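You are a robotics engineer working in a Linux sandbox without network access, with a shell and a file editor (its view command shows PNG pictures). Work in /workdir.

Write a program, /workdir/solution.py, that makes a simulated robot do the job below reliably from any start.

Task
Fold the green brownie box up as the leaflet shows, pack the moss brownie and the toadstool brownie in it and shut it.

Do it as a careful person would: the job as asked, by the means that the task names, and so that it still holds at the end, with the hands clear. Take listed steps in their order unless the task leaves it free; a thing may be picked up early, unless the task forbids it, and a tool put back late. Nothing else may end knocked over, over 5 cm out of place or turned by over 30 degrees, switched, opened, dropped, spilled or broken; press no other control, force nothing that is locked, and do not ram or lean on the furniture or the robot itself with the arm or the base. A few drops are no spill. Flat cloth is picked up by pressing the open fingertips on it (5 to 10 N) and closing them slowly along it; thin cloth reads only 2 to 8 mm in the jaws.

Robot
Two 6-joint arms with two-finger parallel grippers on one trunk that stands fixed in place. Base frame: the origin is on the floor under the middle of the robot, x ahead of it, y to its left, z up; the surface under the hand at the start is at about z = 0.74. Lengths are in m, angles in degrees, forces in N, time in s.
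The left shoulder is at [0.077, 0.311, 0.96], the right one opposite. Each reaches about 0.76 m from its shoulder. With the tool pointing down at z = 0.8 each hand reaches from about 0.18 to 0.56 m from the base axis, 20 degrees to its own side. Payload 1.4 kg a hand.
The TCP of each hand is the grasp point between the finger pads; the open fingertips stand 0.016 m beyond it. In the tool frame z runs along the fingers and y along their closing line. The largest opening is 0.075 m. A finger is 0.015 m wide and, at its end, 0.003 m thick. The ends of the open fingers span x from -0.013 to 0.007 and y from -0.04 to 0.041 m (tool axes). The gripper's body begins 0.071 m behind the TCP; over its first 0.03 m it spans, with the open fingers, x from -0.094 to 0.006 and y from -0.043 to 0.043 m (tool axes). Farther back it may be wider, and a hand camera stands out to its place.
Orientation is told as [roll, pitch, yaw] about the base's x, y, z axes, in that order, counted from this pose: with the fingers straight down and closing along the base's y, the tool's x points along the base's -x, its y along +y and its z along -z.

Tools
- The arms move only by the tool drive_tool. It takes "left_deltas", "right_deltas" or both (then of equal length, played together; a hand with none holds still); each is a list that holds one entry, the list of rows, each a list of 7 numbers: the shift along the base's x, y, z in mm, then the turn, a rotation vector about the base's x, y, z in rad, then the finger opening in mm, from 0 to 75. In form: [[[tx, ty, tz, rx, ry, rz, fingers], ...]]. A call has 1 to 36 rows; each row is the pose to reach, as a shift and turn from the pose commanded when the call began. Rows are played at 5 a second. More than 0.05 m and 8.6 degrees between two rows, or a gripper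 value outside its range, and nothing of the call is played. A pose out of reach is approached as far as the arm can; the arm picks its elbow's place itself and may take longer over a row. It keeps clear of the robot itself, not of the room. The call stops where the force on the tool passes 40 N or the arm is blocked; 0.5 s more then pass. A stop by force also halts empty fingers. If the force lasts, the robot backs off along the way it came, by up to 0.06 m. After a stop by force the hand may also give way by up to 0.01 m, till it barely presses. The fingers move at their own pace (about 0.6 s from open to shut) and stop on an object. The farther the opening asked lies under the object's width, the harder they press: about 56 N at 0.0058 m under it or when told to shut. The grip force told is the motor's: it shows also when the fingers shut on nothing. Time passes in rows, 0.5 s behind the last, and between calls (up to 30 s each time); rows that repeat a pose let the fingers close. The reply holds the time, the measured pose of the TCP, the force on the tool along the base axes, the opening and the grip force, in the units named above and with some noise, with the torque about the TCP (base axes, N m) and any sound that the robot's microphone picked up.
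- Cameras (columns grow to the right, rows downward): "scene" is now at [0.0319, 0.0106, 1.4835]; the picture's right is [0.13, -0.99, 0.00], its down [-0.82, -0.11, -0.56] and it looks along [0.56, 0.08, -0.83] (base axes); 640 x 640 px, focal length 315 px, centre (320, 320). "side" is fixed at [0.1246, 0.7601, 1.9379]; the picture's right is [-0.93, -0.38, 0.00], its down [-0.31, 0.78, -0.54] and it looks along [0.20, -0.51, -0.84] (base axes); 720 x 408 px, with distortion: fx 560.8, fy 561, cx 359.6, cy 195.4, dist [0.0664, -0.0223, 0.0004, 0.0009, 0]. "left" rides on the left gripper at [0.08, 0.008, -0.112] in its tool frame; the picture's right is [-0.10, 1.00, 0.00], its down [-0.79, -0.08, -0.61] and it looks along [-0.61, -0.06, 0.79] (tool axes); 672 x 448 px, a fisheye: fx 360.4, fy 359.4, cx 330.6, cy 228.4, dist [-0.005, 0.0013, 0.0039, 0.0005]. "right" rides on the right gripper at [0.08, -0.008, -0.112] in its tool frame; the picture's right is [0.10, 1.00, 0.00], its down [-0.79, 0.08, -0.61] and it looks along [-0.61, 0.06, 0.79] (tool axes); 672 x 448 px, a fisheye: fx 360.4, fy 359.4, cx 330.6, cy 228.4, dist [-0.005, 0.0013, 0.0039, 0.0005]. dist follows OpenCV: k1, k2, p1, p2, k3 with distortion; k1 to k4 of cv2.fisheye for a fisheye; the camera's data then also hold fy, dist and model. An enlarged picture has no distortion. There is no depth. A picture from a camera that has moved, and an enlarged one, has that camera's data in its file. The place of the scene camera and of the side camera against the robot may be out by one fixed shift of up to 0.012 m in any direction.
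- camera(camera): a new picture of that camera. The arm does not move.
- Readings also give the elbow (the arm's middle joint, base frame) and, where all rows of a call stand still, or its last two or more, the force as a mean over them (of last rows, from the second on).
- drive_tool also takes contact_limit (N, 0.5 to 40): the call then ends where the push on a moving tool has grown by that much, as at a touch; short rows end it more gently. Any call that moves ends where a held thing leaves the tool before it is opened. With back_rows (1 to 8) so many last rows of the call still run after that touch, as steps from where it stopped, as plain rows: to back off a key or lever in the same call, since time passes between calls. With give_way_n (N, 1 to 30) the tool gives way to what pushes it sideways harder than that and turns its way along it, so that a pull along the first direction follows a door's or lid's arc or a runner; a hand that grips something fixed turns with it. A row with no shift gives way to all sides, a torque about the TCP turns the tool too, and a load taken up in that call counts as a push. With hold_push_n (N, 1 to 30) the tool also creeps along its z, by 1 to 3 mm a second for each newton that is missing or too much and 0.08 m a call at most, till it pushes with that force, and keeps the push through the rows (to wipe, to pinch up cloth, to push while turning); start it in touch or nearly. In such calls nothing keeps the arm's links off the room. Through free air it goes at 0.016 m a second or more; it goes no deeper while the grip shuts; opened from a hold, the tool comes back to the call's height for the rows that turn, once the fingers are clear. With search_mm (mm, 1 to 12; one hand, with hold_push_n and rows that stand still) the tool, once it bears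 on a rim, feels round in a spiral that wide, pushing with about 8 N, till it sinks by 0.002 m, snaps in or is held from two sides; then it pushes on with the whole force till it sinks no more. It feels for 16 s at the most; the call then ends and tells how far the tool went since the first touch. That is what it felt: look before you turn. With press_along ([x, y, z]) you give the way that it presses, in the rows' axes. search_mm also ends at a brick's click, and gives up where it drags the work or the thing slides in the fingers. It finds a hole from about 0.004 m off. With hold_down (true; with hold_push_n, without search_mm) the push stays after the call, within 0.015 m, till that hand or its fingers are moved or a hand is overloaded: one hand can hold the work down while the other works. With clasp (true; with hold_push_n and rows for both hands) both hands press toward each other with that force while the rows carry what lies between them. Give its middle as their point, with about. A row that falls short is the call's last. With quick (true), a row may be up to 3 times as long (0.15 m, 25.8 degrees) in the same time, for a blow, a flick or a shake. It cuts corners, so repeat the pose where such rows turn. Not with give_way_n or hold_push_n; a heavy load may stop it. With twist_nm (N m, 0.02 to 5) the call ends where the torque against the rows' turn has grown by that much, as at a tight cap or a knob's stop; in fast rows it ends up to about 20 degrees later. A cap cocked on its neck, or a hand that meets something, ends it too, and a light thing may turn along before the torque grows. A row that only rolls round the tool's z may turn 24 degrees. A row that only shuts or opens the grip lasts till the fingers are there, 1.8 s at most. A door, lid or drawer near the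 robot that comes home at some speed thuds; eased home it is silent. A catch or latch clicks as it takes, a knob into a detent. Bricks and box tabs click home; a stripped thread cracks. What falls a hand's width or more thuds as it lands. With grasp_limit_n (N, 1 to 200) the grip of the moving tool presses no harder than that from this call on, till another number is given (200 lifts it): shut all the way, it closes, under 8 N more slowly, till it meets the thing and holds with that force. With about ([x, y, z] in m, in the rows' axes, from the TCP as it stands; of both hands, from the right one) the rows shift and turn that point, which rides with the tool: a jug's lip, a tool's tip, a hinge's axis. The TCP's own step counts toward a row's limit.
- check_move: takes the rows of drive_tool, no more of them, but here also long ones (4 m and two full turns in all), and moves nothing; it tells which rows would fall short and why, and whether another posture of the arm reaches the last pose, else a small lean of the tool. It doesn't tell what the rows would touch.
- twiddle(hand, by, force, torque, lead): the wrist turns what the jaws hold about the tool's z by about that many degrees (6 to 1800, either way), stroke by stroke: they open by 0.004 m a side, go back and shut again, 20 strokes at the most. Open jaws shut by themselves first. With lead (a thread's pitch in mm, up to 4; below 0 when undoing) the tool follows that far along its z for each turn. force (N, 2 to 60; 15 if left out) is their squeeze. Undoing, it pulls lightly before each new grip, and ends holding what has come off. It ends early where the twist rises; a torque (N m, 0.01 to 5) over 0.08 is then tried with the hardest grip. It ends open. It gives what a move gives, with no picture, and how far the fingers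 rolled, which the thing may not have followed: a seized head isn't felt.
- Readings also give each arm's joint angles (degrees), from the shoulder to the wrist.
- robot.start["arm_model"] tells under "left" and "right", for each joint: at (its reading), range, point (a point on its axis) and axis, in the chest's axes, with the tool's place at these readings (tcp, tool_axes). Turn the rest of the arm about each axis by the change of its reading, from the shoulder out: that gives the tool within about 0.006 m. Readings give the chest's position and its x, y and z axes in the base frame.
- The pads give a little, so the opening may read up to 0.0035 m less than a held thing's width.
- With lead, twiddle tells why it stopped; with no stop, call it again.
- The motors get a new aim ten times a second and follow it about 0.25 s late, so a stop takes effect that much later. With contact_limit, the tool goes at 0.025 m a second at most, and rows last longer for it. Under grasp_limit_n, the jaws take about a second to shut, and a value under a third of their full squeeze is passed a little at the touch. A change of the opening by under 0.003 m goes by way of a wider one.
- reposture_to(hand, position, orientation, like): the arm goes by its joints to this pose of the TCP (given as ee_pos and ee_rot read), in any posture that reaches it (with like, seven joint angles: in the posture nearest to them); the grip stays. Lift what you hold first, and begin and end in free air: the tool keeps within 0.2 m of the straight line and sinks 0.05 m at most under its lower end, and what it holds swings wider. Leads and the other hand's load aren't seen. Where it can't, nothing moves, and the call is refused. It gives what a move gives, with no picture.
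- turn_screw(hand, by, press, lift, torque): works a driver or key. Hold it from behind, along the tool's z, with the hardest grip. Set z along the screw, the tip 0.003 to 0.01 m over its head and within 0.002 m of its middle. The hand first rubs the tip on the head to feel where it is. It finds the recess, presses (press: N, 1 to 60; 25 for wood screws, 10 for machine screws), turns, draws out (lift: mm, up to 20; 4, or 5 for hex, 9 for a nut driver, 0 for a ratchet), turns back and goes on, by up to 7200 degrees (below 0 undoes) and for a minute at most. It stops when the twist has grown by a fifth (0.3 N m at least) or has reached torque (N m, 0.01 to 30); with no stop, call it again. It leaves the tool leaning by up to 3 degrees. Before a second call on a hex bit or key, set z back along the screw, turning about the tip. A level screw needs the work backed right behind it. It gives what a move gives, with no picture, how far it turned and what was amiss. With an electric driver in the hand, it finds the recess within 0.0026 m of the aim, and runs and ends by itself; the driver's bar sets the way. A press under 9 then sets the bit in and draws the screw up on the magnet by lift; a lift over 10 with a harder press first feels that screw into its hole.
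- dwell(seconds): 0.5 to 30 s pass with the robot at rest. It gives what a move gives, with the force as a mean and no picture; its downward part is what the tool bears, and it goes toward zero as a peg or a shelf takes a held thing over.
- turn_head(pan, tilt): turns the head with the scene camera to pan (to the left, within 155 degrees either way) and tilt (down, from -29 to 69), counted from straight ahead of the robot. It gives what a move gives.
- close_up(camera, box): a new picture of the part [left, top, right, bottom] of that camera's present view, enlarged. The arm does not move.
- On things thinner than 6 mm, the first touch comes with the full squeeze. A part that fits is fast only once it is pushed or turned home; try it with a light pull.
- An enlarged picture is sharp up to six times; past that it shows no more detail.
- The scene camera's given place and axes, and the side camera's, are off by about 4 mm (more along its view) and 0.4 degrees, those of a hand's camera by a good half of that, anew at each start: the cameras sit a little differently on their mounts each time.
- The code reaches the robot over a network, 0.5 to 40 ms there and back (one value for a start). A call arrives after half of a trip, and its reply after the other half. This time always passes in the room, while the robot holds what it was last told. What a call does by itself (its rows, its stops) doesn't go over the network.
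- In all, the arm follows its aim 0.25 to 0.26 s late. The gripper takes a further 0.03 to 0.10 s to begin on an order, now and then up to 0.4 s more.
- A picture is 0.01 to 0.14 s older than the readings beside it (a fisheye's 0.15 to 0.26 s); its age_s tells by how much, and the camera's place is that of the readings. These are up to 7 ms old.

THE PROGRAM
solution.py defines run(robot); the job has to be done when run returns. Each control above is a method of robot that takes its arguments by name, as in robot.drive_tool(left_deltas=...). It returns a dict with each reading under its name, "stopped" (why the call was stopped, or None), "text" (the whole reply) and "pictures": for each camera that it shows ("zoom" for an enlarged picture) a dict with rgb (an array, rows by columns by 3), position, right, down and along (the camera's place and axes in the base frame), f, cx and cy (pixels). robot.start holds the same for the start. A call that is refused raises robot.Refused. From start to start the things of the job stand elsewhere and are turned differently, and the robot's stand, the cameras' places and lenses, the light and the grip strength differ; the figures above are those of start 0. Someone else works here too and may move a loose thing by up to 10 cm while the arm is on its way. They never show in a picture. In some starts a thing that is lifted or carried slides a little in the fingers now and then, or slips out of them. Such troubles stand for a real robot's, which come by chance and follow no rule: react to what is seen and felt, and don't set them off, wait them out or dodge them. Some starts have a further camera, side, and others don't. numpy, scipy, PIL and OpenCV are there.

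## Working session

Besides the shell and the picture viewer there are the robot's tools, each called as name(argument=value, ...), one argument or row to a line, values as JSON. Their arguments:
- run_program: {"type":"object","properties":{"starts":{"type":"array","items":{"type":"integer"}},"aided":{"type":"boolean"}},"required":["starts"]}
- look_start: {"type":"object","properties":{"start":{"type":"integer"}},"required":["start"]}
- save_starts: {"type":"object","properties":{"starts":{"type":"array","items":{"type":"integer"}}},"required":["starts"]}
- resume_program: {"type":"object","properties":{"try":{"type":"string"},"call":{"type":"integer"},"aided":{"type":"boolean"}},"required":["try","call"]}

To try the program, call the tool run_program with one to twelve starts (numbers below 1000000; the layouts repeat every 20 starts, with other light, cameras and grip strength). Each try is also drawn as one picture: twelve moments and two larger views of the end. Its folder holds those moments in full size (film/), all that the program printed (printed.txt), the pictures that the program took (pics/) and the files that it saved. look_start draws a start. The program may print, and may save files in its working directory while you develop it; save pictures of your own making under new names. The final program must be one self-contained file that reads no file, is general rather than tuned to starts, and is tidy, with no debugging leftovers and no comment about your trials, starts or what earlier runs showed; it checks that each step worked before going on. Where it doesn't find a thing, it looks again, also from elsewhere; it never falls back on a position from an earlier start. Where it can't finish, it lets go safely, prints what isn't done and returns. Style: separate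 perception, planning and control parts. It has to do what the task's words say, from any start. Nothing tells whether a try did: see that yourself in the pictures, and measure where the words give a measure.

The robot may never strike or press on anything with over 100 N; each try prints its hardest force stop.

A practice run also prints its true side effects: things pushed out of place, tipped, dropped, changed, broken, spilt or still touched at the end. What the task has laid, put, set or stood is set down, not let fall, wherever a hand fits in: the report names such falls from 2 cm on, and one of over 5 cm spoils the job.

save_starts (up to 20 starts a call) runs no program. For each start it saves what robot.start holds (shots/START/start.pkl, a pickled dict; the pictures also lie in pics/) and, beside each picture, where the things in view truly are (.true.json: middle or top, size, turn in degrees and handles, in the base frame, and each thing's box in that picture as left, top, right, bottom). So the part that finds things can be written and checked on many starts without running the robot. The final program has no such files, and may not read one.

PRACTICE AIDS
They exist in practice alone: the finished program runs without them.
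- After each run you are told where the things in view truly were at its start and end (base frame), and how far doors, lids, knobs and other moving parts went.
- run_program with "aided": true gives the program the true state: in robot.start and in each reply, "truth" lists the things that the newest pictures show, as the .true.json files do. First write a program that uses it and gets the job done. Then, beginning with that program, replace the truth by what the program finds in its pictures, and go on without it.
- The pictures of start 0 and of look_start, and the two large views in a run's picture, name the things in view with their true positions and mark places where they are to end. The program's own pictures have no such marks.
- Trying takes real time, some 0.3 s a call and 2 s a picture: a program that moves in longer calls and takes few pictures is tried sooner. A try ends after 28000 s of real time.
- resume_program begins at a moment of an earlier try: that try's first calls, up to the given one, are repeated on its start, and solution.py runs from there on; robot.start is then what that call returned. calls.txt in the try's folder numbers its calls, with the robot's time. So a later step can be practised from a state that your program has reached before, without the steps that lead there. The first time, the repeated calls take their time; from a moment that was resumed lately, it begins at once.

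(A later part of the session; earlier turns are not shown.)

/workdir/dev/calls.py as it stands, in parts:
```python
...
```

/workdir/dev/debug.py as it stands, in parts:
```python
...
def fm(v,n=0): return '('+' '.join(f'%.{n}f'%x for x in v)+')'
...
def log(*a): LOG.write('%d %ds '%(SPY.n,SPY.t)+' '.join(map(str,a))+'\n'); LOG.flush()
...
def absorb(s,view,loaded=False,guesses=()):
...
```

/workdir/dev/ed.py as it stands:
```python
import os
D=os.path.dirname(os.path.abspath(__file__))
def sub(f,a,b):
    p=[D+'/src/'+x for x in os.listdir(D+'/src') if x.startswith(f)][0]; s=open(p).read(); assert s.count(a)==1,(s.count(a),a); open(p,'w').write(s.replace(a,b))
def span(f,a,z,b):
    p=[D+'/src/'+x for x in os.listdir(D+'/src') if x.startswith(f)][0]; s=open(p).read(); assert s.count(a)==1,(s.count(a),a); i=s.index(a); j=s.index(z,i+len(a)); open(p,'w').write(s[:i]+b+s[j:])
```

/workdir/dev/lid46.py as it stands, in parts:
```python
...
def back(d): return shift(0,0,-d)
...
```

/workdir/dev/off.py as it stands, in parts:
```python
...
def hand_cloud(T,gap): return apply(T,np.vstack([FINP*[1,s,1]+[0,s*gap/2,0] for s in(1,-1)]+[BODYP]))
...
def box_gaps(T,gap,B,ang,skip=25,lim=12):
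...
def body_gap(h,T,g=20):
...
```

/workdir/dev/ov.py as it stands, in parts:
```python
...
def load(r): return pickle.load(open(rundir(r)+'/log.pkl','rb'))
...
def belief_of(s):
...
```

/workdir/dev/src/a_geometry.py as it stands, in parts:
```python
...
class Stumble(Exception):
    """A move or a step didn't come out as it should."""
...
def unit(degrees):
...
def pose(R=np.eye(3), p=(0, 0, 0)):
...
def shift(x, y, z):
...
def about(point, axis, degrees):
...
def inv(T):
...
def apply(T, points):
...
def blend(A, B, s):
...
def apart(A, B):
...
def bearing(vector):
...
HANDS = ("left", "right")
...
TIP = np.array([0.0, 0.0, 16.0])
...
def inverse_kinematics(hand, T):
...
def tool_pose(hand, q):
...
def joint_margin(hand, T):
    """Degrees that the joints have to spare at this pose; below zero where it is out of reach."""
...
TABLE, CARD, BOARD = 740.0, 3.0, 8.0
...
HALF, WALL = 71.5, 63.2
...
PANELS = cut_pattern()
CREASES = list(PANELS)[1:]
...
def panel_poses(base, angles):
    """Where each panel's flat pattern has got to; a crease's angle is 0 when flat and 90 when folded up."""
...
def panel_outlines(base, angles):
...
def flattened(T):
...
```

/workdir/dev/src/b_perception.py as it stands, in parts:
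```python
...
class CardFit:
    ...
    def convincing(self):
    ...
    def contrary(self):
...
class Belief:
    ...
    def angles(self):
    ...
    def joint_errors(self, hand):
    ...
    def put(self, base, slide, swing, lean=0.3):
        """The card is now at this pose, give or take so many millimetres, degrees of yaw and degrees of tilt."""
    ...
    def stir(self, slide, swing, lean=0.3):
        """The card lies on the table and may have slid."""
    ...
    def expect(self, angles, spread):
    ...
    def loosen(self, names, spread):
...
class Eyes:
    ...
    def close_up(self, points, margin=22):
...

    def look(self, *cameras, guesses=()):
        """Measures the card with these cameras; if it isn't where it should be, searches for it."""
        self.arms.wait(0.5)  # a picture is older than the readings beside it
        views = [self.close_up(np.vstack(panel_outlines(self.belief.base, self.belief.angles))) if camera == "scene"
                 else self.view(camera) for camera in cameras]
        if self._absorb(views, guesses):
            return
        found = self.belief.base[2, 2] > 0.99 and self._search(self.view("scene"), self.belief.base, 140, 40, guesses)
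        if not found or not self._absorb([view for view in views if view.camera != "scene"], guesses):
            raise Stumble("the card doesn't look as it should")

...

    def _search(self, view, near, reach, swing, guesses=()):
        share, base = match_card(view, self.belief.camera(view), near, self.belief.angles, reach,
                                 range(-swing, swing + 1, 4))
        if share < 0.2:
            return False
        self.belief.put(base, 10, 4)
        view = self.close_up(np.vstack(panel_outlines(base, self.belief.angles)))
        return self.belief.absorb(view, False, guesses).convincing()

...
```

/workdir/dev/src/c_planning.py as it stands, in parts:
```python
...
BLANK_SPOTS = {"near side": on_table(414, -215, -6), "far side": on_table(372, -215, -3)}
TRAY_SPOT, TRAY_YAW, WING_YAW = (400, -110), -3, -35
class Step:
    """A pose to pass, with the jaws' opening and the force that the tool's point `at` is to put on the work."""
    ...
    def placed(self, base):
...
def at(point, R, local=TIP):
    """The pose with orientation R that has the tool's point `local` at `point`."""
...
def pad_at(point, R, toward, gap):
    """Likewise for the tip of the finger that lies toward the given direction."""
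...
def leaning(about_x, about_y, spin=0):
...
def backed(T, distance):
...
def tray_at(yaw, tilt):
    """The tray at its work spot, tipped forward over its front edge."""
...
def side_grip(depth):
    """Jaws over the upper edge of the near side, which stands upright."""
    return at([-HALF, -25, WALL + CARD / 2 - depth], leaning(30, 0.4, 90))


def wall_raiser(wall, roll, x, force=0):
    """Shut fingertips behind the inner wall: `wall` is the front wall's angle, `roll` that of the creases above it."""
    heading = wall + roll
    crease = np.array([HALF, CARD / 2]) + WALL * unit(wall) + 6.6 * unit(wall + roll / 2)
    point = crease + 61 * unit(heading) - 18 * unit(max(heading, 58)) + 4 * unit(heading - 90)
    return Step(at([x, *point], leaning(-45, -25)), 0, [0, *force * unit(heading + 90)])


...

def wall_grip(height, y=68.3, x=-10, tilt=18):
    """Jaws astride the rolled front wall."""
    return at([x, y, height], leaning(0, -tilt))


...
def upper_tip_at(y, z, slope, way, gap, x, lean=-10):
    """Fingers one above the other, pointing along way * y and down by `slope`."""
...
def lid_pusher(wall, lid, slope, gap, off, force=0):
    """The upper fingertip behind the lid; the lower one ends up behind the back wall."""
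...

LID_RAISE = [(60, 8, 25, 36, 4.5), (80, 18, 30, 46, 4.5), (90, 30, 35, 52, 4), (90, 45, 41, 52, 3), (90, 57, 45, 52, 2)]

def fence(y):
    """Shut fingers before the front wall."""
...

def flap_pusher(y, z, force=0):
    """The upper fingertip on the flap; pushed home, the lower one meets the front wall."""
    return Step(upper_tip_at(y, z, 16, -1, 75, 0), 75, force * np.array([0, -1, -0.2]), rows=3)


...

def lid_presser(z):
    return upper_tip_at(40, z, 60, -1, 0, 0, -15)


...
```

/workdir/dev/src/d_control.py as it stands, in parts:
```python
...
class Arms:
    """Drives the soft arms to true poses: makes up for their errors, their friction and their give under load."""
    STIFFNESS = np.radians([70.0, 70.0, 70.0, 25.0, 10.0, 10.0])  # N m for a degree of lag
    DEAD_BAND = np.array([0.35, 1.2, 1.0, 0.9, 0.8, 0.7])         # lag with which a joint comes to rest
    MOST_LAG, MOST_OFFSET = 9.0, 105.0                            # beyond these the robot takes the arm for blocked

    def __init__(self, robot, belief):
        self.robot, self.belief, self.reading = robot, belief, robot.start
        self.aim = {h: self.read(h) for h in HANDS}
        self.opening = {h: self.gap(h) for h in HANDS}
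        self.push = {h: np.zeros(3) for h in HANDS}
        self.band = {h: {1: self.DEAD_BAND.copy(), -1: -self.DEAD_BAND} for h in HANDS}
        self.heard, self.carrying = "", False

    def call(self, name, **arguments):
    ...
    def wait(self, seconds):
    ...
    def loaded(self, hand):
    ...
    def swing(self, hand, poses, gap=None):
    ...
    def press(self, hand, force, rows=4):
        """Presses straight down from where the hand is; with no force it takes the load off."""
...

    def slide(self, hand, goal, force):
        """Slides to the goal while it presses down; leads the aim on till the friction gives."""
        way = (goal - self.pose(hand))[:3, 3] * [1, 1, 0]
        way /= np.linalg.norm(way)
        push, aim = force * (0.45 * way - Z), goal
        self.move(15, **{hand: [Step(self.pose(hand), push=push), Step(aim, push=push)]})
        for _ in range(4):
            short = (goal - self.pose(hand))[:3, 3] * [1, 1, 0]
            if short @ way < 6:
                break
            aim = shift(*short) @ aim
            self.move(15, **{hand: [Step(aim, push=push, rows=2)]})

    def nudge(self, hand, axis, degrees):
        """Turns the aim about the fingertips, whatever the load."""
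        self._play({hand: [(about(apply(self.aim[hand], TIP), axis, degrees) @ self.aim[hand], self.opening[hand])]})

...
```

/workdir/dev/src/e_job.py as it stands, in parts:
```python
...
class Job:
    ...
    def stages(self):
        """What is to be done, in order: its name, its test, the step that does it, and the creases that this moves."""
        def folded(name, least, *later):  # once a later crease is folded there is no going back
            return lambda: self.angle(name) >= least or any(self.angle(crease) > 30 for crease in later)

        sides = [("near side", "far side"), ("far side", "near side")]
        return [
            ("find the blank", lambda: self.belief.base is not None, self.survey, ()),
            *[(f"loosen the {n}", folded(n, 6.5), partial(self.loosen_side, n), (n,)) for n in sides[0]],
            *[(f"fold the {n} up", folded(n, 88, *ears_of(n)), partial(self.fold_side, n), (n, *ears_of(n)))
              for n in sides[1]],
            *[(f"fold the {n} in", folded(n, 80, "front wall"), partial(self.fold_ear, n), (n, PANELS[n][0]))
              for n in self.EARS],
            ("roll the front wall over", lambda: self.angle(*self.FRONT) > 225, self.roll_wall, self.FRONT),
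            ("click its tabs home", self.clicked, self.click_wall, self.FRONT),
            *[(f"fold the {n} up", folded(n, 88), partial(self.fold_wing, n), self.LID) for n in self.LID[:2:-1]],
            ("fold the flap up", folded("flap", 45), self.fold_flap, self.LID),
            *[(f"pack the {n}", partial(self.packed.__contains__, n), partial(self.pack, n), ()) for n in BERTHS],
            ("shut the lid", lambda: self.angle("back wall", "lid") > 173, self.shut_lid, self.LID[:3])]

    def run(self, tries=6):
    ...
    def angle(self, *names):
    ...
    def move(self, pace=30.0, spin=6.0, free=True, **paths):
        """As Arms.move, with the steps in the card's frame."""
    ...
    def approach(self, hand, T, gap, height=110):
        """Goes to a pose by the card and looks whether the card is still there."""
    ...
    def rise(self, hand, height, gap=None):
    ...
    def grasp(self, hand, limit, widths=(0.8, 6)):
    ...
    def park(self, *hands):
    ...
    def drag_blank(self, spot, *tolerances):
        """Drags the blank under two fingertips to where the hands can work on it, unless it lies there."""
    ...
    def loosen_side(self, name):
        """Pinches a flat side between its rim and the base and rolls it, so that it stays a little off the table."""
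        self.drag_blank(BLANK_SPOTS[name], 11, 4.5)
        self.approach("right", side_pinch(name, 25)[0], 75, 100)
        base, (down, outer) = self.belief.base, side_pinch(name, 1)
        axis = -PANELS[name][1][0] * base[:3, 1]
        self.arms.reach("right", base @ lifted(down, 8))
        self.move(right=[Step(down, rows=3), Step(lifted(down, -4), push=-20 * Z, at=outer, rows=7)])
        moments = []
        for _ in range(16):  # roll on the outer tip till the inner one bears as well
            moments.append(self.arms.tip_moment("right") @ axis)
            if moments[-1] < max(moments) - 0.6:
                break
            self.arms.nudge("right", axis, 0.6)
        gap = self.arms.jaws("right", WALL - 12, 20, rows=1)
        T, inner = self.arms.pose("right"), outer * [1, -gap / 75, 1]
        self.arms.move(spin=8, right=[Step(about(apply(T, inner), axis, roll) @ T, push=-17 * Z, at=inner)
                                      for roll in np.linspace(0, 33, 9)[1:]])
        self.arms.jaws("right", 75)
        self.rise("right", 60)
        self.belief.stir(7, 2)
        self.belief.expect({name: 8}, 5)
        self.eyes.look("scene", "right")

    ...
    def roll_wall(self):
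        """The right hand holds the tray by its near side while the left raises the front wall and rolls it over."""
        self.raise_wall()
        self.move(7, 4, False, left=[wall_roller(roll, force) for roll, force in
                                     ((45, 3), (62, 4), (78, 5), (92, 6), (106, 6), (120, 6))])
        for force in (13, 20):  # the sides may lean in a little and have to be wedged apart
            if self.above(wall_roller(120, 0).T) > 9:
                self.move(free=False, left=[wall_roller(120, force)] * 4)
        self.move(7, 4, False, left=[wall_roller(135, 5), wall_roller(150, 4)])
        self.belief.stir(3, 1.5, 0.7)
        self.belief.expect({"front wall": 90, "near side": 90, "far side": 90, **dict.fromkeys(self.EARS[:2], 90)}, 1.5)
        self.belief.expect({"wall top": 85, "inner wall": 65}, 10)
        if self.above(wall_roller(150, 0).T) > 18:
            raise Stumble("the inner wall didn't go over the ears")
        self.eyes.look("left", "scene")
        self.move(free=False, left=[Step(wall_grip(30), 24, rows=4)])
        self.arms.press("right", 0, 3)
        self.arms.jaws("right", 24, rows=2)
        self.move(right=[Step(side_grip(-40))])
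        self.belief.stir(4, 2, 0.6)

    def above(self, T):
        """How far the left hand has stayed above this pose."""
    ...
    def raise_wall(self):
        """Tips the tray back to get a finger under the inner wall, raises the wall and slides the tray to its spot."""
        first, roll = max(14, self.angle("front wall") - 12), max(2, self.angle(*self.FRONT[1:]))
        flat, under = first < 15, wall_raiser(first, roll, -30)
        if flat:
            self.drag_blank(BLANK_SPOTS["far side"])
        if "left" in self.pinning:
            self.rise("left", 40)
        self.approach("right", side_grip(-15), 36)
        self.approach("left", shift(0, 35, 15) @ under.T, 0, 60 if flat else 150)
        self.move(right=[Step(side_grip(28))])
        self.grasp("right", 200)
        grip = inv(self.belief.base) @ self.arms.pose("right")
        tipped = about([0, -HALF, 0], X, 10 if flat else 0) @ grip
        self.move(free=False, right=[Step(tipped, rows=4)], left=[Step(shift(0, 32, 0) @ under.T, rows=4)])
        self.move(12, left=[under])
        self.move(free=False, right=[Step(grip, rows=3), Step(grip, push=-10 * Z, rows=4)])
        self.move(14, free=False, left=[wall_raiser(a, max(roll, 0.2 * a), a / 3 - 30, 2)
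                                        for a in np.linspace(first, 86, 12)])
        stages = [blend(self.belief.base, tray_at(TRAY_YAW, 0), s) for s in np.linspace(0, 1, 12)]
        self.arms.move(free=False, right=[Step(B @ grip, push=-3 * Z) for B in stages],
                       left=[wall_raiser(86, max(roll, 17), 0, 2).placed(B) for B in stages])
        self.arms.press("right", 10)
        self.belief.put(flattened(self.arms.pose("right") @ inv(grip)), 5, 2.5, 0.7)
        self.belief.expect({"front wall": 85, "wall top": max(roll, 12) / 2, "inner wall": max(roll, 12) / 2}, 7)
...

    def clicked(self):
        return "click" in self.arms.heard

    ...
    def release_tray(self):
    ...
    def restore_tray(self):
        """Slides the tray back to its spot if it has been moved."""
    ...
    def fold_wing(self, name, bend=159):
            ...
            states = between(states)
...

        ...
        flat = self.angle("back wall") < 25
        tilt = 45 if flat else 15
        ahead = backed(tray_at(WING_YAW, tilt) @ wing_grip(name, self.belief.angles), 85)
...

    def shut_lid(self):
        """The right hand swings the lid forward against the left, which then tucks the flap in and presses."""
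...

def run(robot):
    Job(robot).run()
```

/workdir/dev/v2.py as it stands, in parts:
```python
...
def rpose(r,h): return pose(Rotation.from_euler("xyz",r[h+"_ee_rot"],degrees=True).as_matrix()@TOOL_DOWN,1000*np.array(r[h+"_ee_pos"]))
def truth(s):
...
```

```bash
cd /workdir/dev; cat > t11.py <<'E'
# flips: one line each
from ov import *
for r in sys.argv[1:]:
    L=load(r); C=[c for c in L['calls'] if 'loosen_side' in c[4] and 'drag' not in c[4]]; print(r)
    for i,c in enumerate(C):
        if c[2].get('grasp_limit_n') is None: continue
        j=i-1
        while len(C[j][2]['right_deltas'][0])==1: j-=1
        w=[w for w in L['views'] if w['n']<=c[0]][-1]; B=belief_of(w['after']); Bt,a0,_=w['truth']
        nx=[w for w in L['views'] if w['n']>c[0]][0]; a1=nx['truth'][1]
        def st(c):
            rep=c[3]; T=inv(B.base)@tool_pose('right',inverse_kinematics('right',rpose(rep,'right'))+B.joint_errors('right')); g=rep['right_finger_gap']*1000
            s=np.sign(T[0,3]); tips=[apply(T,TIP+k*g/2*Y)*[s,1,1] for k in(1,-1)]; tips.sort(key=lambda p:p[0]); F=B.base[:3,:3].T@rep['right_contact_force']*[s,1,1]
            return 'i(%.0f %.1f) o(%.0f %.1f) g%.0f F(%.0f %.0f)'%(*tips[0][::2],*tips[1][::2],g,F[0],F[2]),s,rep
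        s=st(c)[1]; n='near side' if s<0 else 'far side'
        print(c[0],n[0],'%.0f>%4.1f'%(a0.get(n,np.nan),a1.get(n,np.nan)),'n%d'%(i-j-1),st(C[j])[0],'|',st(C[i-1])[0],'|',st(c)[0],'G%.0f'%c[3]['right_grip_force'],'|',st(C[i+1])[0],'G%.0f'%C[i+1][3]['right_grip_force'],'mv',fm(Bt[:3,:3].T[:2]@(nx['truth'][0]-Bt)[:3,3]*s) if Bt is not None and nx['truth'][0] is not None else '')
E
python3 t11.py 051_start13 051_start1 051_start6 051_start3 051_start8 051_start16; python3 calls.py 051_start6 56 67 | cut -c1-150;  python3 calls.py 051_start16 78 86| cut -c1-150
```

```text
051_start13
32 n 0> 0.1 n6 i(68 3.9) o(142 -1.9) g74 F(-0 25) | i(67 0.9) o(142 -1.7) g75 F(3 21) | i(71 0.6) o(138 -1.6) g66 F(4 20) G16 | i(79 2.1) o(122 28.4) g50 F(3 15) G0 mv (3 -1)
51 n 0> 2.5 n5 i(67 3.8) o(141 -1.7) g74 F(-0 24) | i(67 0.7) o(141 -1.6) g74 F(5 23) | i(69 0.5) o(137 -1.6) g68 F(6 23) G18 | i(76 2.5) o(119 29.1) g50 F(3 15) G0 mv (1 0)
70 n 2>10.5 n6 i(67 4.0) o(142 -2.0) g75 F(-0 26) | i(66 0.4) o(141 -1.9) g75 F(3 24) | i(70 0.3) o(137 -1.8) g67 F(3 23) G17 | i(78 4.6) o(125 35.0) g56 F(3 15) G15 mv (2 0)
101 f 0> 0.1 n7 i(61 1.2) o(135 -6.5) g74 F(-0 25) | i(60 -3.0) o(135 -6.3) g74 F(9 27) | i(61 -2.9) o(130 -6.2) g70 F(6 26) G18 | i(70 1.2) o(113 28.3) g51 F(0 15) G0 mv (-4 1)
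120 f 0> 1.3 n7 i(62 1.6) o(136 -5.9) g74 F(-5 28) | i(61 -2.5) o(135 -5.9) g74 F(4 27) | i(62 -2.5) o(131 -5.7) g69 F(8 27) G18 | i(68 1.6) o(111 27.7) g50 F(-2 18) G0 mv (0 0)
139 f 1> 3.2 n7 i(60 2.4) o(134 -5.6) g74 F(-4 26) | i(59 -2.1) o(133 -5.7) g74 F(2 27) | i(62 -2.3) o(132 -5.4) g70 F(7 26) G18 | i(69 1.7) o(112 28.1) g51 F(-0 18) G0 mv (-1 -0)
159 f 3>12.7 n8 i(60 1.7) o(134 -6.2) g74 F(-1 26) | i(59 -2.4) o(133 -5.7) g74 F(6 26) | i(60 -2.6) o(130 -5.7) g70 F(7 26) G18 | i(68 1.5) o(118 33.2) g60 F(0 20) G16 mv (-2 -0)
051_start1
59 n 0> 8.7 n7 i(70 2.0) o(145 -3.2) g75 F(-0 24) | i(69 -0.6) o(144 -2.7) g75 F(6 21) | i(74 -0.6) o(137 -2.6) g63 F(4 20) G16 | i(77 2.6) o(126 33.2) g58 F(3 16) G16 mv (3 0)
127 f 0> 0.5 n8 i(62 1.5) o(136 -5.9) g74 F(-4 24) | i(60 -3.6) o(134 -6.8) g74 F(8 25) | i(60 -3.9) o(131 -7.0) g71 F(7 25) G16 | i(69 -0.5) o(112 25.7) g50 F(1 17) G0 mv (-3 -0)
145 f 0> 0.8 n6 i(62 1.0) o(136 -6.6) g75 F(-1 24) | i(61 -3.2) o(136 -6.9) g75 F(4 25) | i(65 -3.4) o(133 -6.7) g68 F(2 25) G19 | i(72 -0.2) o(116 25.9) g50 F(-3 20) G0 mv (2 0)
163 f 1> 1.5 n6 i(64 1.9) o(138 -5.4) g74 F(-4 25) | i(62 -2.9) o(136 -6.5) g74 F(3 25) | i(65 -3.2) o(133 -6.5) g68 F(2 26) G18 | i(74 0.0) o(117 26.5) g51 F(1 15) G0 mv (0 0)
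192 f 2> 3.2 n6 i(62 0.4) o(136 -6.9) g74 F(-2 26) | i(61 -3.3) o(136 -6.7) g74 F(5 25) | i(63 -3.4) o(133 -6.6) g70 F(5 26) G17 | i(71 0.2) o(114 26.3) g50 F(-1 18) G0 mv (0 0)
223 f 3> 3.2 n7 i(60 1.1) o(135 -6.8) g75 F(-1 26) | i(60 -3.3) o(134 -6.6) g74 F(7 26) | i(60 -3.5) o(132 -6.5) g71 F(7 26) G18 | i(69 0.3) o(113 27.0) g51 F(-0 18) G0 mv (-2 1)
242 f 3>12.6 n7 i(60 0.6) o(134 -6.7) g74 F(3 26) | i(59 -3.3) o(134 -6.5) g74 F(7 26) | i(60 -3.3) o(131 -6.5) g71 F(6 26) G19 | i(69 0.2) o(119 32.4) g59 F(-1 19) G19 mv (-2 -0)
051_start6
36 n 0> 5.3 n8 i(65 2.9) o(139 -3.3) g75 F(-3 24) | i(62 -0.4) o(137 -3.0) g75 F(2 20) | i(64 -0.6) o(136 -2.9) g72 F(3 19) G16 | i(73 0.6) o(116 27.4) g51 F(3 13) G0 mv (1 -1)
67 n 5> nan n7 i(67 3.3) o(141 -3.0) g75 F(2 25) | i(66 -0.7) o(141 -3.0) g75 F(4 19) | i(69 1.5) o(137 -0.6) g68 F(1 3) G4 | i(61 28.3) o(135 21.9) g75 F(-0 4) G0 mv (-4 -0)
92 n 5>11.3 n7 i(69 2.5) o(143 -3.4) g74 F(0 26) | i(68 -0.6) o(142 -3.1) g74 F(3 20) | i(71 -0.9) o(137 -2.9) g67 F(4 19) G16 | i(78 2.0) o(126 32.5) g57 F(4 14) G16 mv (1 0)
138 f 0> 0.7 n7 i(62 -0.9) o(136 -8.3) g75 F(-3 24) | i(60 -5.6) o(134 -9.2) g75 F(7 26) | i(61 -5.9) o(130 -9.3) g69 F(5 26) G16 | i(66 -0.5) o(110 26.3) g52 F(-3 20) G0 mv (2 0)
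172 f 1> 4.6 n7 i(60 -1.2) o(134 -9.3) g75 F(2 23) | i(59 -5.6) o(133 -9.2) g75 F(4 25) | i(60 -5.6) o(130 -9.0) g70 F(7 26) G17 | i(68 -0.5) o(113 26.3) g52 F(-1 18) G0 mv (-0 1)
213 f 5>13.2 n7 i(60 -1.0) o(134 -9.0) g75 F(-2 24) | i(60 -5.5) o(134 -9.1) g75 F(4 25) | i(61 -5.6) o(130 -8.8) g69 F(5 27) G17 | i(68 -0.4) o(118 31.0) g59 F(0 19) G17 mv (-1 -0)
051_start3
44 n 0> 5.5 n6 i(67 3.3) o(141 -2.6) g75 F(1 25) | i(66 -0.4) o(141 -2.8) g75 F(6 21) | i(68 -0.5) o(136 -2.8) g68 F(4 21) G17 | i(76 1.2) o(120 28.6) g52 F(3 15) G0 mv (-0 -0)
74 n 6>10.9 n7 i(67 3.7) o(141 -2.5) g75 F(-1 25) | i(66 -0.3) o(141 -2.7) g75 F(3 20) | i(69 -0.6) o(137 -2.6) g67 F(5 21) G16 | i(75 1.7) o(125 32.7) g59 F(5 15) G17 mv (2 0)
105 f 0> 4.9 n7 i(60 -1.1) o(134 -9.0) g74 F(-2 25) | i(60 -5.2) o(134 -8.9) g74 F(6 25) | i(61 -5.0) o(131 -8.3) g70 F(9 25) G16 | i(69 -0.1) o(114 27.3) g53 F(-0 17) G0 mv (-1 -0)
125 f 5>13.0 n8 i(59 0.1) o(133 -8.3) g75 F(-1 24) | i(59 -4.8) o(133 -8.1) g75 F(9 25) | i(59 -4.7) o(130 -8.0) g71 F(4 25) G16 | i(67 0.1) o(118 31.5) g60 F(2 18) G16 mv (-2 -0)
051_start8
45 n 0> 5.7 n6 i(68 2.9) o(142 -2.9) g75 F(-1 25) | i(67 -0.7) o(142 -3.0) g75 F(4 21) | i(71 -0.8) o(138 -2.9) g68 F(5 21) G16 | i(79 1.4) o(122 28.9) g51 F(3 13) G0 mv (3 0)
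141 n 6>11.4 n6 i(67 2.8) o(142 -3.0) g75 F(0 23) | i(67 -0.6) o(141 -2.9) g75 F(2 20) | i(70 -0.7) o(138 -2.8) g67 F(3 19) G17 | i(77 1.9) o(126 33.2) g59 F(3 15) G16 mv (1 0)
171 f 0> 3.4 n6 i(60 -0.7) o(134 -8.5) g74 F(0 24) | i(60 -4.7) o(134 -8.6) g74 F(8 25) | i(61 -4.8) o(130 -8.6) g69 F(3 25) G16 | i(66 -0.8) o(110 25.0) g51 F(-1 19) G0 mv (1 1)
223 f 3>11.5 n6 i(61 0.1) o(135 -7.5) g75 F(-1 25) | i(60 -4.1) o(135 -8.0) g75 F(3 25) | i(63 -4.3) o(131 -8.0) g68 F(5 24) G16 | i(70 -0.4) o(120 30.4) g59 F(-1 19) G16 mv (0 0)
051_start16
54 n 0> 2.8 n6 i(68 2.7) o(142 -2.8) g75 F(1 23) | i(68 -0.7) o(142 -3.0) g75 F(6 21) | i(70 -0.6) o(137 -2.7) g67 F(6 20) G16 | i(76 0.7) o(120 27.4) g51 F(4 13) G0 mv (2 -1)
86 n 3> nan n8 i(67 3.3) o(141 -2.8) g75 F(1 26) | i(66 -0.8) o(140 -2.7) g75 F(6 21) | i(67 1.5) o(135 -0.6) g68 F(2 4) G5 | i(58 31.3) o(132 24.6) g75 F(-1 3) G0 mv (-7 0)
110 n 3> 9.9 n8 i(66 3.6) o(140 -2.8) g75 F(1 27) | i(65 -0.9) o(140 -2.7) g75 F(7 22) | i(67 -1.1) o(136 -2.9) g69 F(5 22) G18 | i(74 1.3) o(123 33.2) g58 F(4 14) G16 mv (-1 -0)
210 f 0> 6.1 n6 i(61 -0.5) o(135 -8.0) g75 F(-2 25) | i(59 -4.8) o(134 -8.8) g75 F(3 25) | i(61 -5.0) o(131 -8.6) g70 F(8 25) G16 | i(67 -0.3) o(113 27.2) g54 F(-1 19) G0 mv (0 0)
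240 f 6>13.2 n7 i(60 -0.6) o(134 -8.5) g74 F(-1 24) | i(60 -5.0) o(134 -8.6) g74 F(9 26) | i(62 -5.0) o(131 -8.5) g69 F(6 25) G17 | i(68 0.2) o(119 30.9) g59 F(-1 21) G16 mv (-2 1)
57 1269 drive  r[2] tip(-102.8 -26.6 10.8) z(0.08 -0.00 -1.00) y(-1.00 0.00 -0.08) g74.9 F(-1 1 2) M(0.04 0.14 -0.06)  
58 1269 drive  r[2] tip(-101.8 -24.3 11.7) z(0.09 0.00 -1.00) y(-1.00 -0.00 -0.09) g74.9 F(5 3 -2) M(0.04 0.11 -0.07)  
59 1270 drive  r[11] tip(-104.1 -24.2 0.1) z(0.08 0.01 -1.00) y(-1.00 -0.00 -0.08) g74.6 F(-2 -1 25) M(0.12 1.07 -0.10)  
60 1276 drive  r[1] tip(-103.9 -24.6 -0.0) z(0.08 0.00 -1.00) y(-1.00 -0.00 -0.08) g74.6 F(-2 0 24) M(0.12 1.05 -0.17)  
61 1276 drive  r[1] tip(-104.0 -24.5 -0.1) z(0.08 0.00 -1.00) y(-1.00 -0.00 -0.08) g74.7 F(-2 -0 23) M(0.10 1.00 -0.16)  
62 1276 drive  r[1] tip(-103.7 -25.2 -0.7) z(0.07 -0.00 -1.00) y(-1.00 0.00 -0.07) g74.7 F(-2 1 22) M(0.10 0.85 -0.20)  
63 1276 drive  r[1] tip(-103.7 -25.3 -0.9) z(0.06 -0.01 -1.00) y(-1.00 -0.00 -0.06) g74.7 F(-2 0 22) M(0.11 0.87 -0.20)  
64 1276 drive  r[1] tip(-103.6 -25.2 -1.3) z(0.05 -0.01 -1.00) y(-1.00 -0.00 -0.05) g74.7 F(-2 1 20) M(0.10 0.77 -0.20)  
65 1276 drive  r[1] tip(-103.7 -25.2 -1.7) z(0.04 -0.01 -1.00) y(-1.00 -0.00 -0.04) g74.7 F(-2 -1 21) M(0.07 0.77 -0.12)  
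66 1276 drive  r[1] tip(-103.5 -25.2 -1.8) z(0.03 -0.00 -1.00) y(-1.00 -0.00 -0.03) g74.7 F(-4 0 19) M(0.09 0.51 -0.16)  
67 1277 drive  r[1] tip(-102.7 -25.7 0.5) z(0.03 -0.01 -1.00) y(-1.00 -0.01 -0.03) g67.8 F(-1 -0 3) M(0.05 -0.20 0.03)  stopped in row 1 (right hand):
78 1276 drive  r[1] tip(-104.0 -24.6 -0.1) z(0.08 -0.00 -1.00) y(-1.00 -0.00 -0.08) g74.8 F(0 -2 25) M(0.12 1.01 0.02)  
79 1276 drive  r[1] tip(-103.8 -25.1 -0.4) z(0.07 -0.00 -1.00) y(-1.00 -0.00 -0.07) g74.8 F(-2 -1 26) M(0.09 0.97 0.02)  
80 1276 drive  r[1] tip(-103.6 -25.3 -0.8) z(0.06 -0.01 -1.00) y(-1.00 0.00 -0.06) g74.8 F(-2 -2 26) M(0.05 0.88 -0.01)  
81 1276 drive  r[1] tip(-103.4 -25.9 -0.7) z(0.05 -0.01 -1.00) y(-1.00 0.00 -0.05) g74.8 F(-2 1 23) M(-0.00 0.79 -0.04)  
82 1276 drive  r[1] tip(-103.4 -25.9 -1.0) z(0.04 -0.02 -1.00) y(-1.00 0.00 -0.04) g74.8 F(-2 -0 22) M(-0.03 0.75 -0.02)  
83 1276 drive  r[1] tip(-103.2 -26.0 -1.4) z(0.04 -0.02 -1.00) y(-1.00 0.00 -0.04) g74.8 F(-2 1 23) M(-0.01 0.74 -0.07)  
84 1276 drive  r[1] tip(-103.2 -25.9 -1.5) z(0.03 -0.02 -1.00) y(-1.00 0.00 -0.03) g74.8 F(-2 -0 20) M(-0.07 0.63 -0.08)  
85 1276 drive  r[1] tip(-103.1 -26.1 -1.8) z(0.03 -0.03 -1.00) y(-1.00 0.00 -0.03) g74.8 F(-6 1 21) M(-0.06 -0.25 0.01)  
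86 1277 drive  r[1] tip(-101.4 -26.6 0.4) z(0.03 -0.03 -1.00) y(-1.00 0.00 -0.03) g68.2 F(-2 0 4) M(0.02 -0.29 0.03)  stopped in row 1 (right hand): t
```

```bash
cd /workdir/dev; cp -r src old/src_051; python3 - <<'E'
from ed import *
# look
span('b','''    def look(self, *cameras, guesses=()):''','''    def _search(''','''    def _card_view(self, camera):
        if camera == "scene":
            return self.close_up(np.vstack(panel_outlines(self.belief.base, self.belief.angles)))
        return self.view(camera)

    def _absorb(self, views, guesses):
        return [self.belief.absorb(view, view.tool is not None and self.arms.loaded(view.camera), guesses)
                for view in views]

    def look(self, *cameras, guesses=()):
        """Measures the card with these cameras; if it isn't where it should be, searches for it."""
        self.arms.wait(0.5)  # a picture is older than the readings beside it
        views = [self._card_view(camera) for camera in cameras]
        fits = self._absorb(views, guesses)
        if "scene" not in cameras and not any(fit.convincing() for fit in fits):
            fits += self._absorb([self._card_view("scene")], guesses)
        if any(fit.convincing() for fit in fits) and not any(fit.contrary() for fit in fits):
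            return
        found = self.belief.base[2, 2] > 0.99 and self._search(self.view("scene"), self.belief.base, 140, 40, guesses)
        if not found or any(fit.contrary() for fit in self._absorb([v for v in views if v.tool is not None], guesses)):
            raise Stumble("the card doesn't look as it should")

''')
sub('b','''        view = self.close_up(np.vstack(panel_outlines(base, self.belief.angles)))
        return self.belief.absorb(view, False, guesses).convincing()''','''        return self.belief.absorb(self._card_view("scene"), False, guesses).convincing()''')
# slide
span('d','''    def slide(self''','''    def nudge(''','''    def slide(self, hand, goal, force):
        """Slides to the goal while it presses down; leads the aim on till the friction gives."""
        way = (goal - self.pose(hand))[:3, 3] * [1, 1, 0]
        way /= np.linalg.norm(way)
        push, goal = force * (0.45 * way - Z), shift(*self.FLEX * way) @ goal
        aim = goal
        self.move(15, **{hand: [Step(self.pose(hand), push=push), Step(aim, push=push)]})
        for _ in range(4):
            short = (apply(goal, TIP) - apply(self.pose(hand), TIP)) * [1, 1, 0]
            if short @ way < 5:
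                break
            aim = shift(*short) @ aim
            self.move(15, **{hand: [Step(aim, push=push, rows=2)]})

''')
sub('d','''the robot takes the arm for blocked
''','''the robot takes the arm for blocked
    FLEX = 7.0                                                    # by which dragging fingertips trail their reading
''')
# flip
sub('e','self.drag_blank(BLANK_SPOTS[name], 11, 4.5)','self.drag_blank(BLANK_SPOTS[name], 15, 5)')
sub('e','push=-20 * Z, at=outer','push=-18 * Z, at=outer')
sub('e','''        self.arms.move(spin=8, right=[Step(about(apply(T, inner), axis, roll) @ T, push=-17 * Z, at=inner)
                                      for roll in np.linspace(0, 33, 9)[1:]])''','''        self.arms.move(spin=8, right=[Step(about(apply(T, inner), axis, roll) @ T, push=-17 * Z, at=inner)
                                      for roll in (7, 14, 21, 28, 34)])''')
# roll
sub('c','leaning(30, 0.4, 90)','leaning(36, 0.4, 90)')
span('c','def wall_raiser(','def wall_grip(','''def wall_raiser(wall, roll, force=0):
    """Fingertips behind the walls: `wall` is the front wall's angle, `roll` that of the two creases above it."""
    if roll > 35:
        upright = wall_roller(max(roll, 45), 0)
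        T = about([0, HALF, CARD / 2], X, wall - 90) @ upright.T
        too_low = max(0, 20 - bearing(-T[1:3, 2]))
        T = about(apply(T, TIP + upright.gap / 2 * Y), X, too_low) @ T
        return Step(T, upright.gap, [0, *force * unit(wall + 90)])
    roll = max(roll, 0.2 * wall)
    heading = wall + roll
    crease = np.array([HALF, CARD / 2]) + WALL * unit(wall) + 6.6 * unit(wall + roll / 2)
    point = crease + 61 * unit(heading) - 18 * unit(max(heading, 58)) + 4 * unit(heading - 90)
    return Step(at([wall / 3 - 32, *point], leaning(-45, -25)), 0, [0, *force * unit(heading + 90)])


def wall_roller(roll, force):
    """One fingertip on the inner wall; the other comes down behind the front wall and keeps it from falling back."""
    rolls = [45, 62, 78, 92, 120, 150]
    lean, room = np.interp(roll, rolls, [45, 46, 38, 30, 16, 6]), np.interp(roll, rolls, [8, 6, -1, -2, -1, 0])
    crease = np.array([HALF, WALL + CARD / 2]) + 6.6 * unit(90 + min(0.8 * roll, 87))
    point = crease + 38 * unit(90 + roll) + CARD / 2 * unit(roll)
    gap = (HALF + CARD / 2 + room - point[0]) / unit(lean)[0]
    return Step(pad_at([10, *point], leaning(-lean, -25), -Y, gap), gap, [0, -3, -force])


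''')
sub('e','''        self.move(7, 4, False, left=[wall_roller(roll, force) for roll, force in
                                     ((45, 3), (62, 4), (78, 5), (92, 6), (106, 6), (120, 6))])''','''        done = min(110, self.angle(*self.FRONT[1:]))
        self.move(7, 4, False, left=[wall_roller(roll, min(roll / 15, 6)) for roll in (45, 62, 78, 92, 106, 120)
                                     if roll > done])''')
sub('e','''        self.move(right=[Step(side_grip(-40))])''','''        self.move(right=[Step(backed(side_grip(28), 80))])''')
span('e','''        first, roll = max(14,''','''    def clicked(''','''        first, roll = max(14, self.angle("front wall") - 10), self.angle(*self.FRONT[1:])
        flat, under = first < 15, wall_raiser(first, roll)
        if flat:
            self.drag_blank(BLANK_SPOTS["far side"])
        if "left" in self.pinning:
            self.rise("left", 40)
        self.approach("right", side_grip(-15), 36)
        self.approach("left", shift(0, 35, 15) @ under.T, under.gap, 60 if flat else 150)
        self.move(right=[Step(side_grip(28))])
        self.grasp("right", 200)
        grip = inv(self.belief.base) @ self.arms.pose("right")
        tipped = about([0, -HALF, 0], X, 10 if flat else 0) @ grip
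        self.move(free=False, right=[Step(tipped, rows=4)], left=[Step(shift(0, 32, 0) @ under.T, rows=4)])
        self.move(12, left=[under])
        self.move(free=False, right=[Step(grip, rows=3), Step(grip, push=-10 * Z, rows=4)])
        stroke = [wall_raiser(wall, roll, 2 if roll < 35 else 5) for wall in np.linspace(first, 86, 12)]
        self.move(14, free=False, left=stroke)
        stages = [blend(self.belief.base, tray_at(TRAY_YAW, 0), s) for s in np.linspace(0, 1, 12)]
        self.arms.move(free=False, right=[Step(B @ grip, push=-3 * Z) for B in stages],
                       left=[stroke[-1].placed(B) for B in stages])
        self.arms.press("right", 10)
        self.belief.put(flattened(self.arms.pose("right") @ inv(grip)), 5, 2.5, 0.7)
        self.belief.expect({"front wall": 85, **dict.fromkeys(self.FRONT[1:], max(roll, 12) / 2)}, 7)
        self.belief.loosen(("near side", *self.EARS[:2]), 3)
        self.eyes.look("scene", "left", "right")

''')
# wings
sub('e','tilt = 45 if flat else 15','tilt = 45 if flat else max(0, 60 - self.angle("back wall", "lid"))')
# lid
sub('c','(90, 45, 41, 52, 3), (90, 57, 45, 52, 2)]','(90, 42, 40, 52, 3), (90, 51, 43, 52, 2)]')
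span('c','def flap_pusher(','def lid_presser(','''def flap_pusher(y, z, inward=0, down=0):
    """The upper fingertip on the flap; pushed home, the lower one meets the front wall and then the table."""
    return Step(upper_tip_at(y, z, 16, -1, 75, 0), 75, [0, -inward, -down], rows=3)


def flap_tuck(angles):
    """The upper fingertip swings the flap in over the front wall, and then takes it down behind that wall."""
    hinge = apply(panel_poses(np.eye(4), angles)["flap"], [0, -PANELS["flap"][2], CARD / 2])[1:]
    first = 180 - angles["back wall"] - angles["lid"] - angles["flap"]
    arc = [np.maximum(hinge + 31 * unit(heading), [52, 0]) for heading in np.linspace(first + 25, -72, 5)]
    forces = [(0, 0), (1, 0), (3, 0), (4, 0), (5, 1), (5, 4), (4, 6)]
    return [flap_pusher(*point, *force) for point, force in zip([*arc, (52, 92), (53, 80)], forces)]


''')
sub('c','upper_tip_at(40, z, 60, -1, 0, 0, -15)','upper_tip_at(34, z, 60, -1, 0, 0, -15)')
sub('e','''            ("shut the lid", lambda: self.angle("back wall", "lid") > 173, self.shut_lid, self.LID[:3])]''','''            ("tuck the lid in", lambda: self.angle("flap") > 80 and self.lid_angle() > 150, self.tuck_lid, self.LID[:3]),
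            ("press the lid shut", lambda: self.lid_angle() > 174, self.press_lid, self.LID[:3])]''')
span('e','    def shut_lid(self):','def run(robot)','''    def lid_angle(self):
        return self.angle("back wall", "lid")

    def tuck_lid(self):
        """The right hand swings the lid forward against the left, which then tucks the flap in."""
        self.release_tray()
        self.restore_tray()
        self.approach("left", fence(92), 0)
        self.move(left=[Step(fence(74.5))])
        behind = lid_pusher(min(50, self.angle("back wall") + self.angle("lid") / 3), 0, 20, 30, 22).T
        way = [upper_tip_at(-260, 220, 70, 1, 30, 15), upper_tip_at(-250, 100, 35, 1, 30, 15), behind]
        self.arms.swing("right", [self.belief.base @ T for T in way], 30)
        self.move(free=False, right=[lid_pusher(*state, force=2) for state in LID_RAISE])
        self.move(left=[Step(fence(115)), flap_pusher(115, 145)])
        self.belief.stir(5, 3, 0.5)
        self.belief.expect({"back wall": 89}, 3)
        self.belief.expect({"lid": 57}, 8)
        self.eyes.look("scene", "left", "right")
        if self.lid_angle() < 132:
            raise Stumble("the wings didn't go in")
        above, *tuck = flap_tuck(self.belief.angles)
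        self.move(left=[above])
        self.move(free=False, left=tuck)
        if self.above(tuck[-1].T) > 7:
            self.move(free=False, left=[flap_pusher(54, 80, 3, 11)])
        self.move(free=False, right=[lid_pusher(90, 64, 48, 52, 2, force=2)])
        self.move(free=False, left=[flap_pusher(95, 90)])
        self.belief.stir(4, 2, 0.5)
        self.belief.expect({"back wall": 88}, 3)
        self.belief.expect({"lid": 73, "flap": 90}, 14)
        self.eyes.look("scene", "left", guesses=[{"flap": 56}])
        if self.angle("flap") < 80:
            raise Stumble("the flap didn't go in")
        self.move(left=[Step(flap_pusher(95, 150).T, 0), Step(lid_presser(135))])

    def press_lid(self):
        """Presses the lid home and holds it till its crease has given."""
        if apart(self.arms.pose("left"), self.belief.base @ lid_presser(135))[0] > 25:
            self.approach("left", lid_presser(135), 0, 170)
        self.move(free=False, left=[Step(lid_presser(66), rows=10), Step(lid_presser(65), push=-8 * Z, rows=5)])
        if self.above(lid_presser(65)) > 2:
            self.arms.press("left", 15)
        self.arms.move(free=False, right=[Step(backed(self.arms.pose("right"), 60))])
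        self.arms.wait(15)
        self.rise("left", 55)
        self.park(*HANDS)
        self.arms.wait(5)
        self.belief.stir(4, 2)
        self.belief.expect({"back wall": 89, "lid": 88, "flap": 91}, 5)
        self.eyes.look("scene", guesses=[{"lid": 72, "flap": 99}, {"back wall": 52, "lid": 48, "flap": 57}])


''')
sub('e','tries=6','tries=8')
E
cat > t10.py <<'E'
import off
from v2 import *
np.set_printoptions(precision=0,suppress=True)
B=tray_at(TRAY_YAW,0); TR={n:90 for n in CREASES if not any(w in n for w in('back wall','lid','flap','wing'))}
for roll in (40,60,88,110):
    for F in (30,42,60,86):
        s=wall_raiser(F,roll); T=B@s.T; A={**TR,'front wall':F,'wall top':roll*.65,'inner wall':roll*.35}
        print(roll,F,'g%.0f'%s.gap,apply(s.T,TIP+s.gap/2*Y),apply(s.T,TIP-s.gap/2*Y),'m%.0f %.0f'%(joint_margin('left',T),joint_margin('left',B@shift(0,35,15)@s.T)),'body%.0f'%off.body_gap('left',T),off.box_gaps(T,s.gap,B,A,skip=0,lim=20),'low %.0f'%(off.hand_cloud(T,s.gap)[-400:,2].min()-TABLE))
E
python3 t10.py
```

```text
40 30 g55 [ 27. 129.  24.] [ 10. 106.  71.] m37 32 body108 {'front wall': 7, 'wall top': 7, 'inner wall': -1, 'table': 19} low 24
40 42 g55 [ 27. 123.  35.] [ 10. 100.  83.] m37 33 body108 {'front wall': 7, 'wall top': 7, 'inner wall': -1} low 36
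40 60 g55 [ 27. 110.  50.] [10. 87. 97.] m39 35 body107 {'front wall': 8, 'wall top': 8, 'inner wall': -1} low 50
40 86 g55 [27. 85. 62.] [ 10.  49. 100.] m56 53 body104 {'front wall': 9, 'wall top': 9, 'inner wall': -1, 'far front ear': 17} low 90
60 30 g64 [ 30. 115.  18.] [10. 89. 73.] m38 34 body109 {'front wall': 4, 'wall top': 4, 'inner wall': -1, 'table': 13} low 22
60 42 g64 [ 30. 111.  27.] [10. 84. 82.] m39 34 body109 {'front wall': 6, 'wall top': 8, 'inner wall': -1} low 31
60 60 g64 [ 30. 101.  38.] [10. 75. 93.] m40 36 body108 {'front wall': 6, 'wall top': 12, 'inner wall': -1} low 42
60 86 g64 [30. 82. 47.] [10. 41. 92.] m55 52 body106 {'front wall': 8, 'wall top': 13, 'inner wall': -1, 'far front ear': 14} low 77
88 30 g52 [ 22. 109.  23.] [10. 87. 69.] m31 35 body96 {'front wall': -1, 'wall top': -1, 'inner wall': -1, 'table': 19} low 27
88 42 g52 [ 22. 103.  30.] [10. 82. 76.] m32 36 body96 {'front wall': -1, 'wall top': 2, 'inner wall': -1} low 34
88 60 g52 [22. 93. 39.] [10. 67. 83.] m43 44 body95 {'front wall': -1, 'wall top': 6, 'inner wall': -1} low 49
88 86 g52 [22. 74. 44.] [10. 32. 73.] m68 64 body92 {'front wall': -1, 'wall top': 6, 'inner wall': -1, 'far front ear': 4} low 87
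110 30 g46 [ 17. 104.  20.] [10. 85. 62.] m26 29 body89 {'front wall': -1, 'wall top': 0, 'inner wall': -1, 'far front ear': 17, 'table': 16} low 27
110 42 g46 [17. 99. 26.] [10. 81. 68.] m27 30 body89 {'front wall': -1, 'wall top': 5, 'inner wall': -1, 'far front ear': 20} low 33
110 60 g46 [17. 90. 33.] [10. 60. 68.] m54 51 body87 {'front wall': -1, 'wall top': 5, 'inner wall': -1, 'far front ear': 14} low 60
110 86 g46 [17. 74. 38.] [10. 32. 56.] m74 68 body84 {'front wall': -1, 'wall top': 5, 'inner wall': -1, 'near front ear': 19, 'far front ear': 5} low 91
```

```bash
cd /workdir/dev; python3 - <<'E'
from v2 import *
P={s:tuple(np.round(np.array(truth(s)['green brownie box']['centre'][:2])*1000).astype(int).tolist()) for s in range(20)}
print(P)
open('inject.py','w').write('''
LAY=%r
def inject(name,plan):
    f=getattr(Job,name)
    def g(s,*a,**k):
        todo=[p for p in INJECT.get(getattr(s,'lay',None),[]) if p[0]==name and p[2:]==a[:len(p)-2]]
        for p in todo: INJECT[s.lay].remove(p); break
        if todo and todo[0][1]=='before': raise Stumble('injected')
        o=f(s,*a,**k)
        if name=='survey': s.lay=min(LAY,key=lambda n:np.hypot(*(s.belief.base[:2,3]-LAY[n]))); log('layout',s.lay)
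        if todo: raise Stumble('injected')
        return o
    setattr(Job,name,g)
for n in {'survey'}|{p[0] for v in INJECT.values() for p in v}: inject(n,INJECT)
'''%P)
E
cat > x2.py <<'E'
INJECT={1:[('click_wall','before')],3:[('raise_wall','after')],6:[('fold_wing','before','near wing')],16:[('fold_flap','before'),('press_lid','before')]}
E
cat inject.py >> x2.py; python3 dry.py 8 2>&1 | cut -c1-120; cd ..; python3 dev/mk.py maxt=4 extra=x2.py cap=1000
```

```text
{0: (409, -101), 1: (270, -127), 2: (368, -106), 3: (489, -118), 4: (365, -176), 5: (331, -52), 6: (448, -182), 7: (272, -33), 8: (405, -176), 9: (365, -219), 10: (301, -74), 11: (394, -152), 12: (358, 21), 13: (447, -144), 14: (276, -108), 15: (305, -119), 16: (352, -98), 17: (352, -173), 18: (356, -153), 19: (345, -189)}
find the blank               t   3 done=True joint 12@130 hands 418@130 body 70@130 card 99@130 table 99@130
loosen the near side         t  47 done=True joint 6@178 hands 438@162 body 10@161 card 12@177 table 99@161
loosen the far side          t  90 done=True joint 6@161 hands 468@161 body 26@161 card 12@177 table 99@161
fold the far side up         t 136 done=True joint 15@187 hands 28@199 body 45@213 card 99@187 table 99@187
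fold the near side up        t 176 done=True joint 17@188 hands 12@199 body 16@187 card 8@188 table 99@187
fold the near front ear in   t 219 done=True joint 30@222 hands 31@232 body 45@235 card 99@222 table 99@222
fold the far front ear in    t 245 done=True joint 4@235 hands 46@235 body 76@231 card 99@231 table 99@231
fold the far back ear in     t 272 done=True joint 21@231 hands 124@231 body 113@238 card 99@231 table 99@231
fold the near back ear in    t 299 done=True joint 26@232 hands 149@235 body 33@231 card 99@231 table 99@231
roll the front wall over     t 340 done=True joint 17@249 hands 17@265 body 30@249 card -1@251 table 99@249
click its tabs home          t 374 done=True joint 22@307 hands 67@307 body 70@312 card -1@314 table 99@307
fold the far wing up         t 431 done=True joint 10@422 hands 75@422 body 69@404 card -1@404 table 99@404
fold the near wing up        t 468 done=True joint 13@431 hands 148@431 body 40@414 card -1@412 table 99@408
fold the flap up             t 497 done=True joint 12@441 hands 48@443 body 52@441 card -1@439 table 99@439
pack the moss brownie        t 531 done=True joint 12@461 hands 191@454 body 11@460 card 0@460 table 99@454
pack the toadstool brownie   t 558 done=True joint 15@461 hands 223@461 body 75@461 card 2@460 table 99@455
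tuck the lid in              t 589 done=True joint 14@516 hands 81@538 body 76@512 card -1@517 table 6@527
press the lid shut           t 621 done=True joint 22@550 hands 66@544 body 75@550 card -1@544 table 99@544
```

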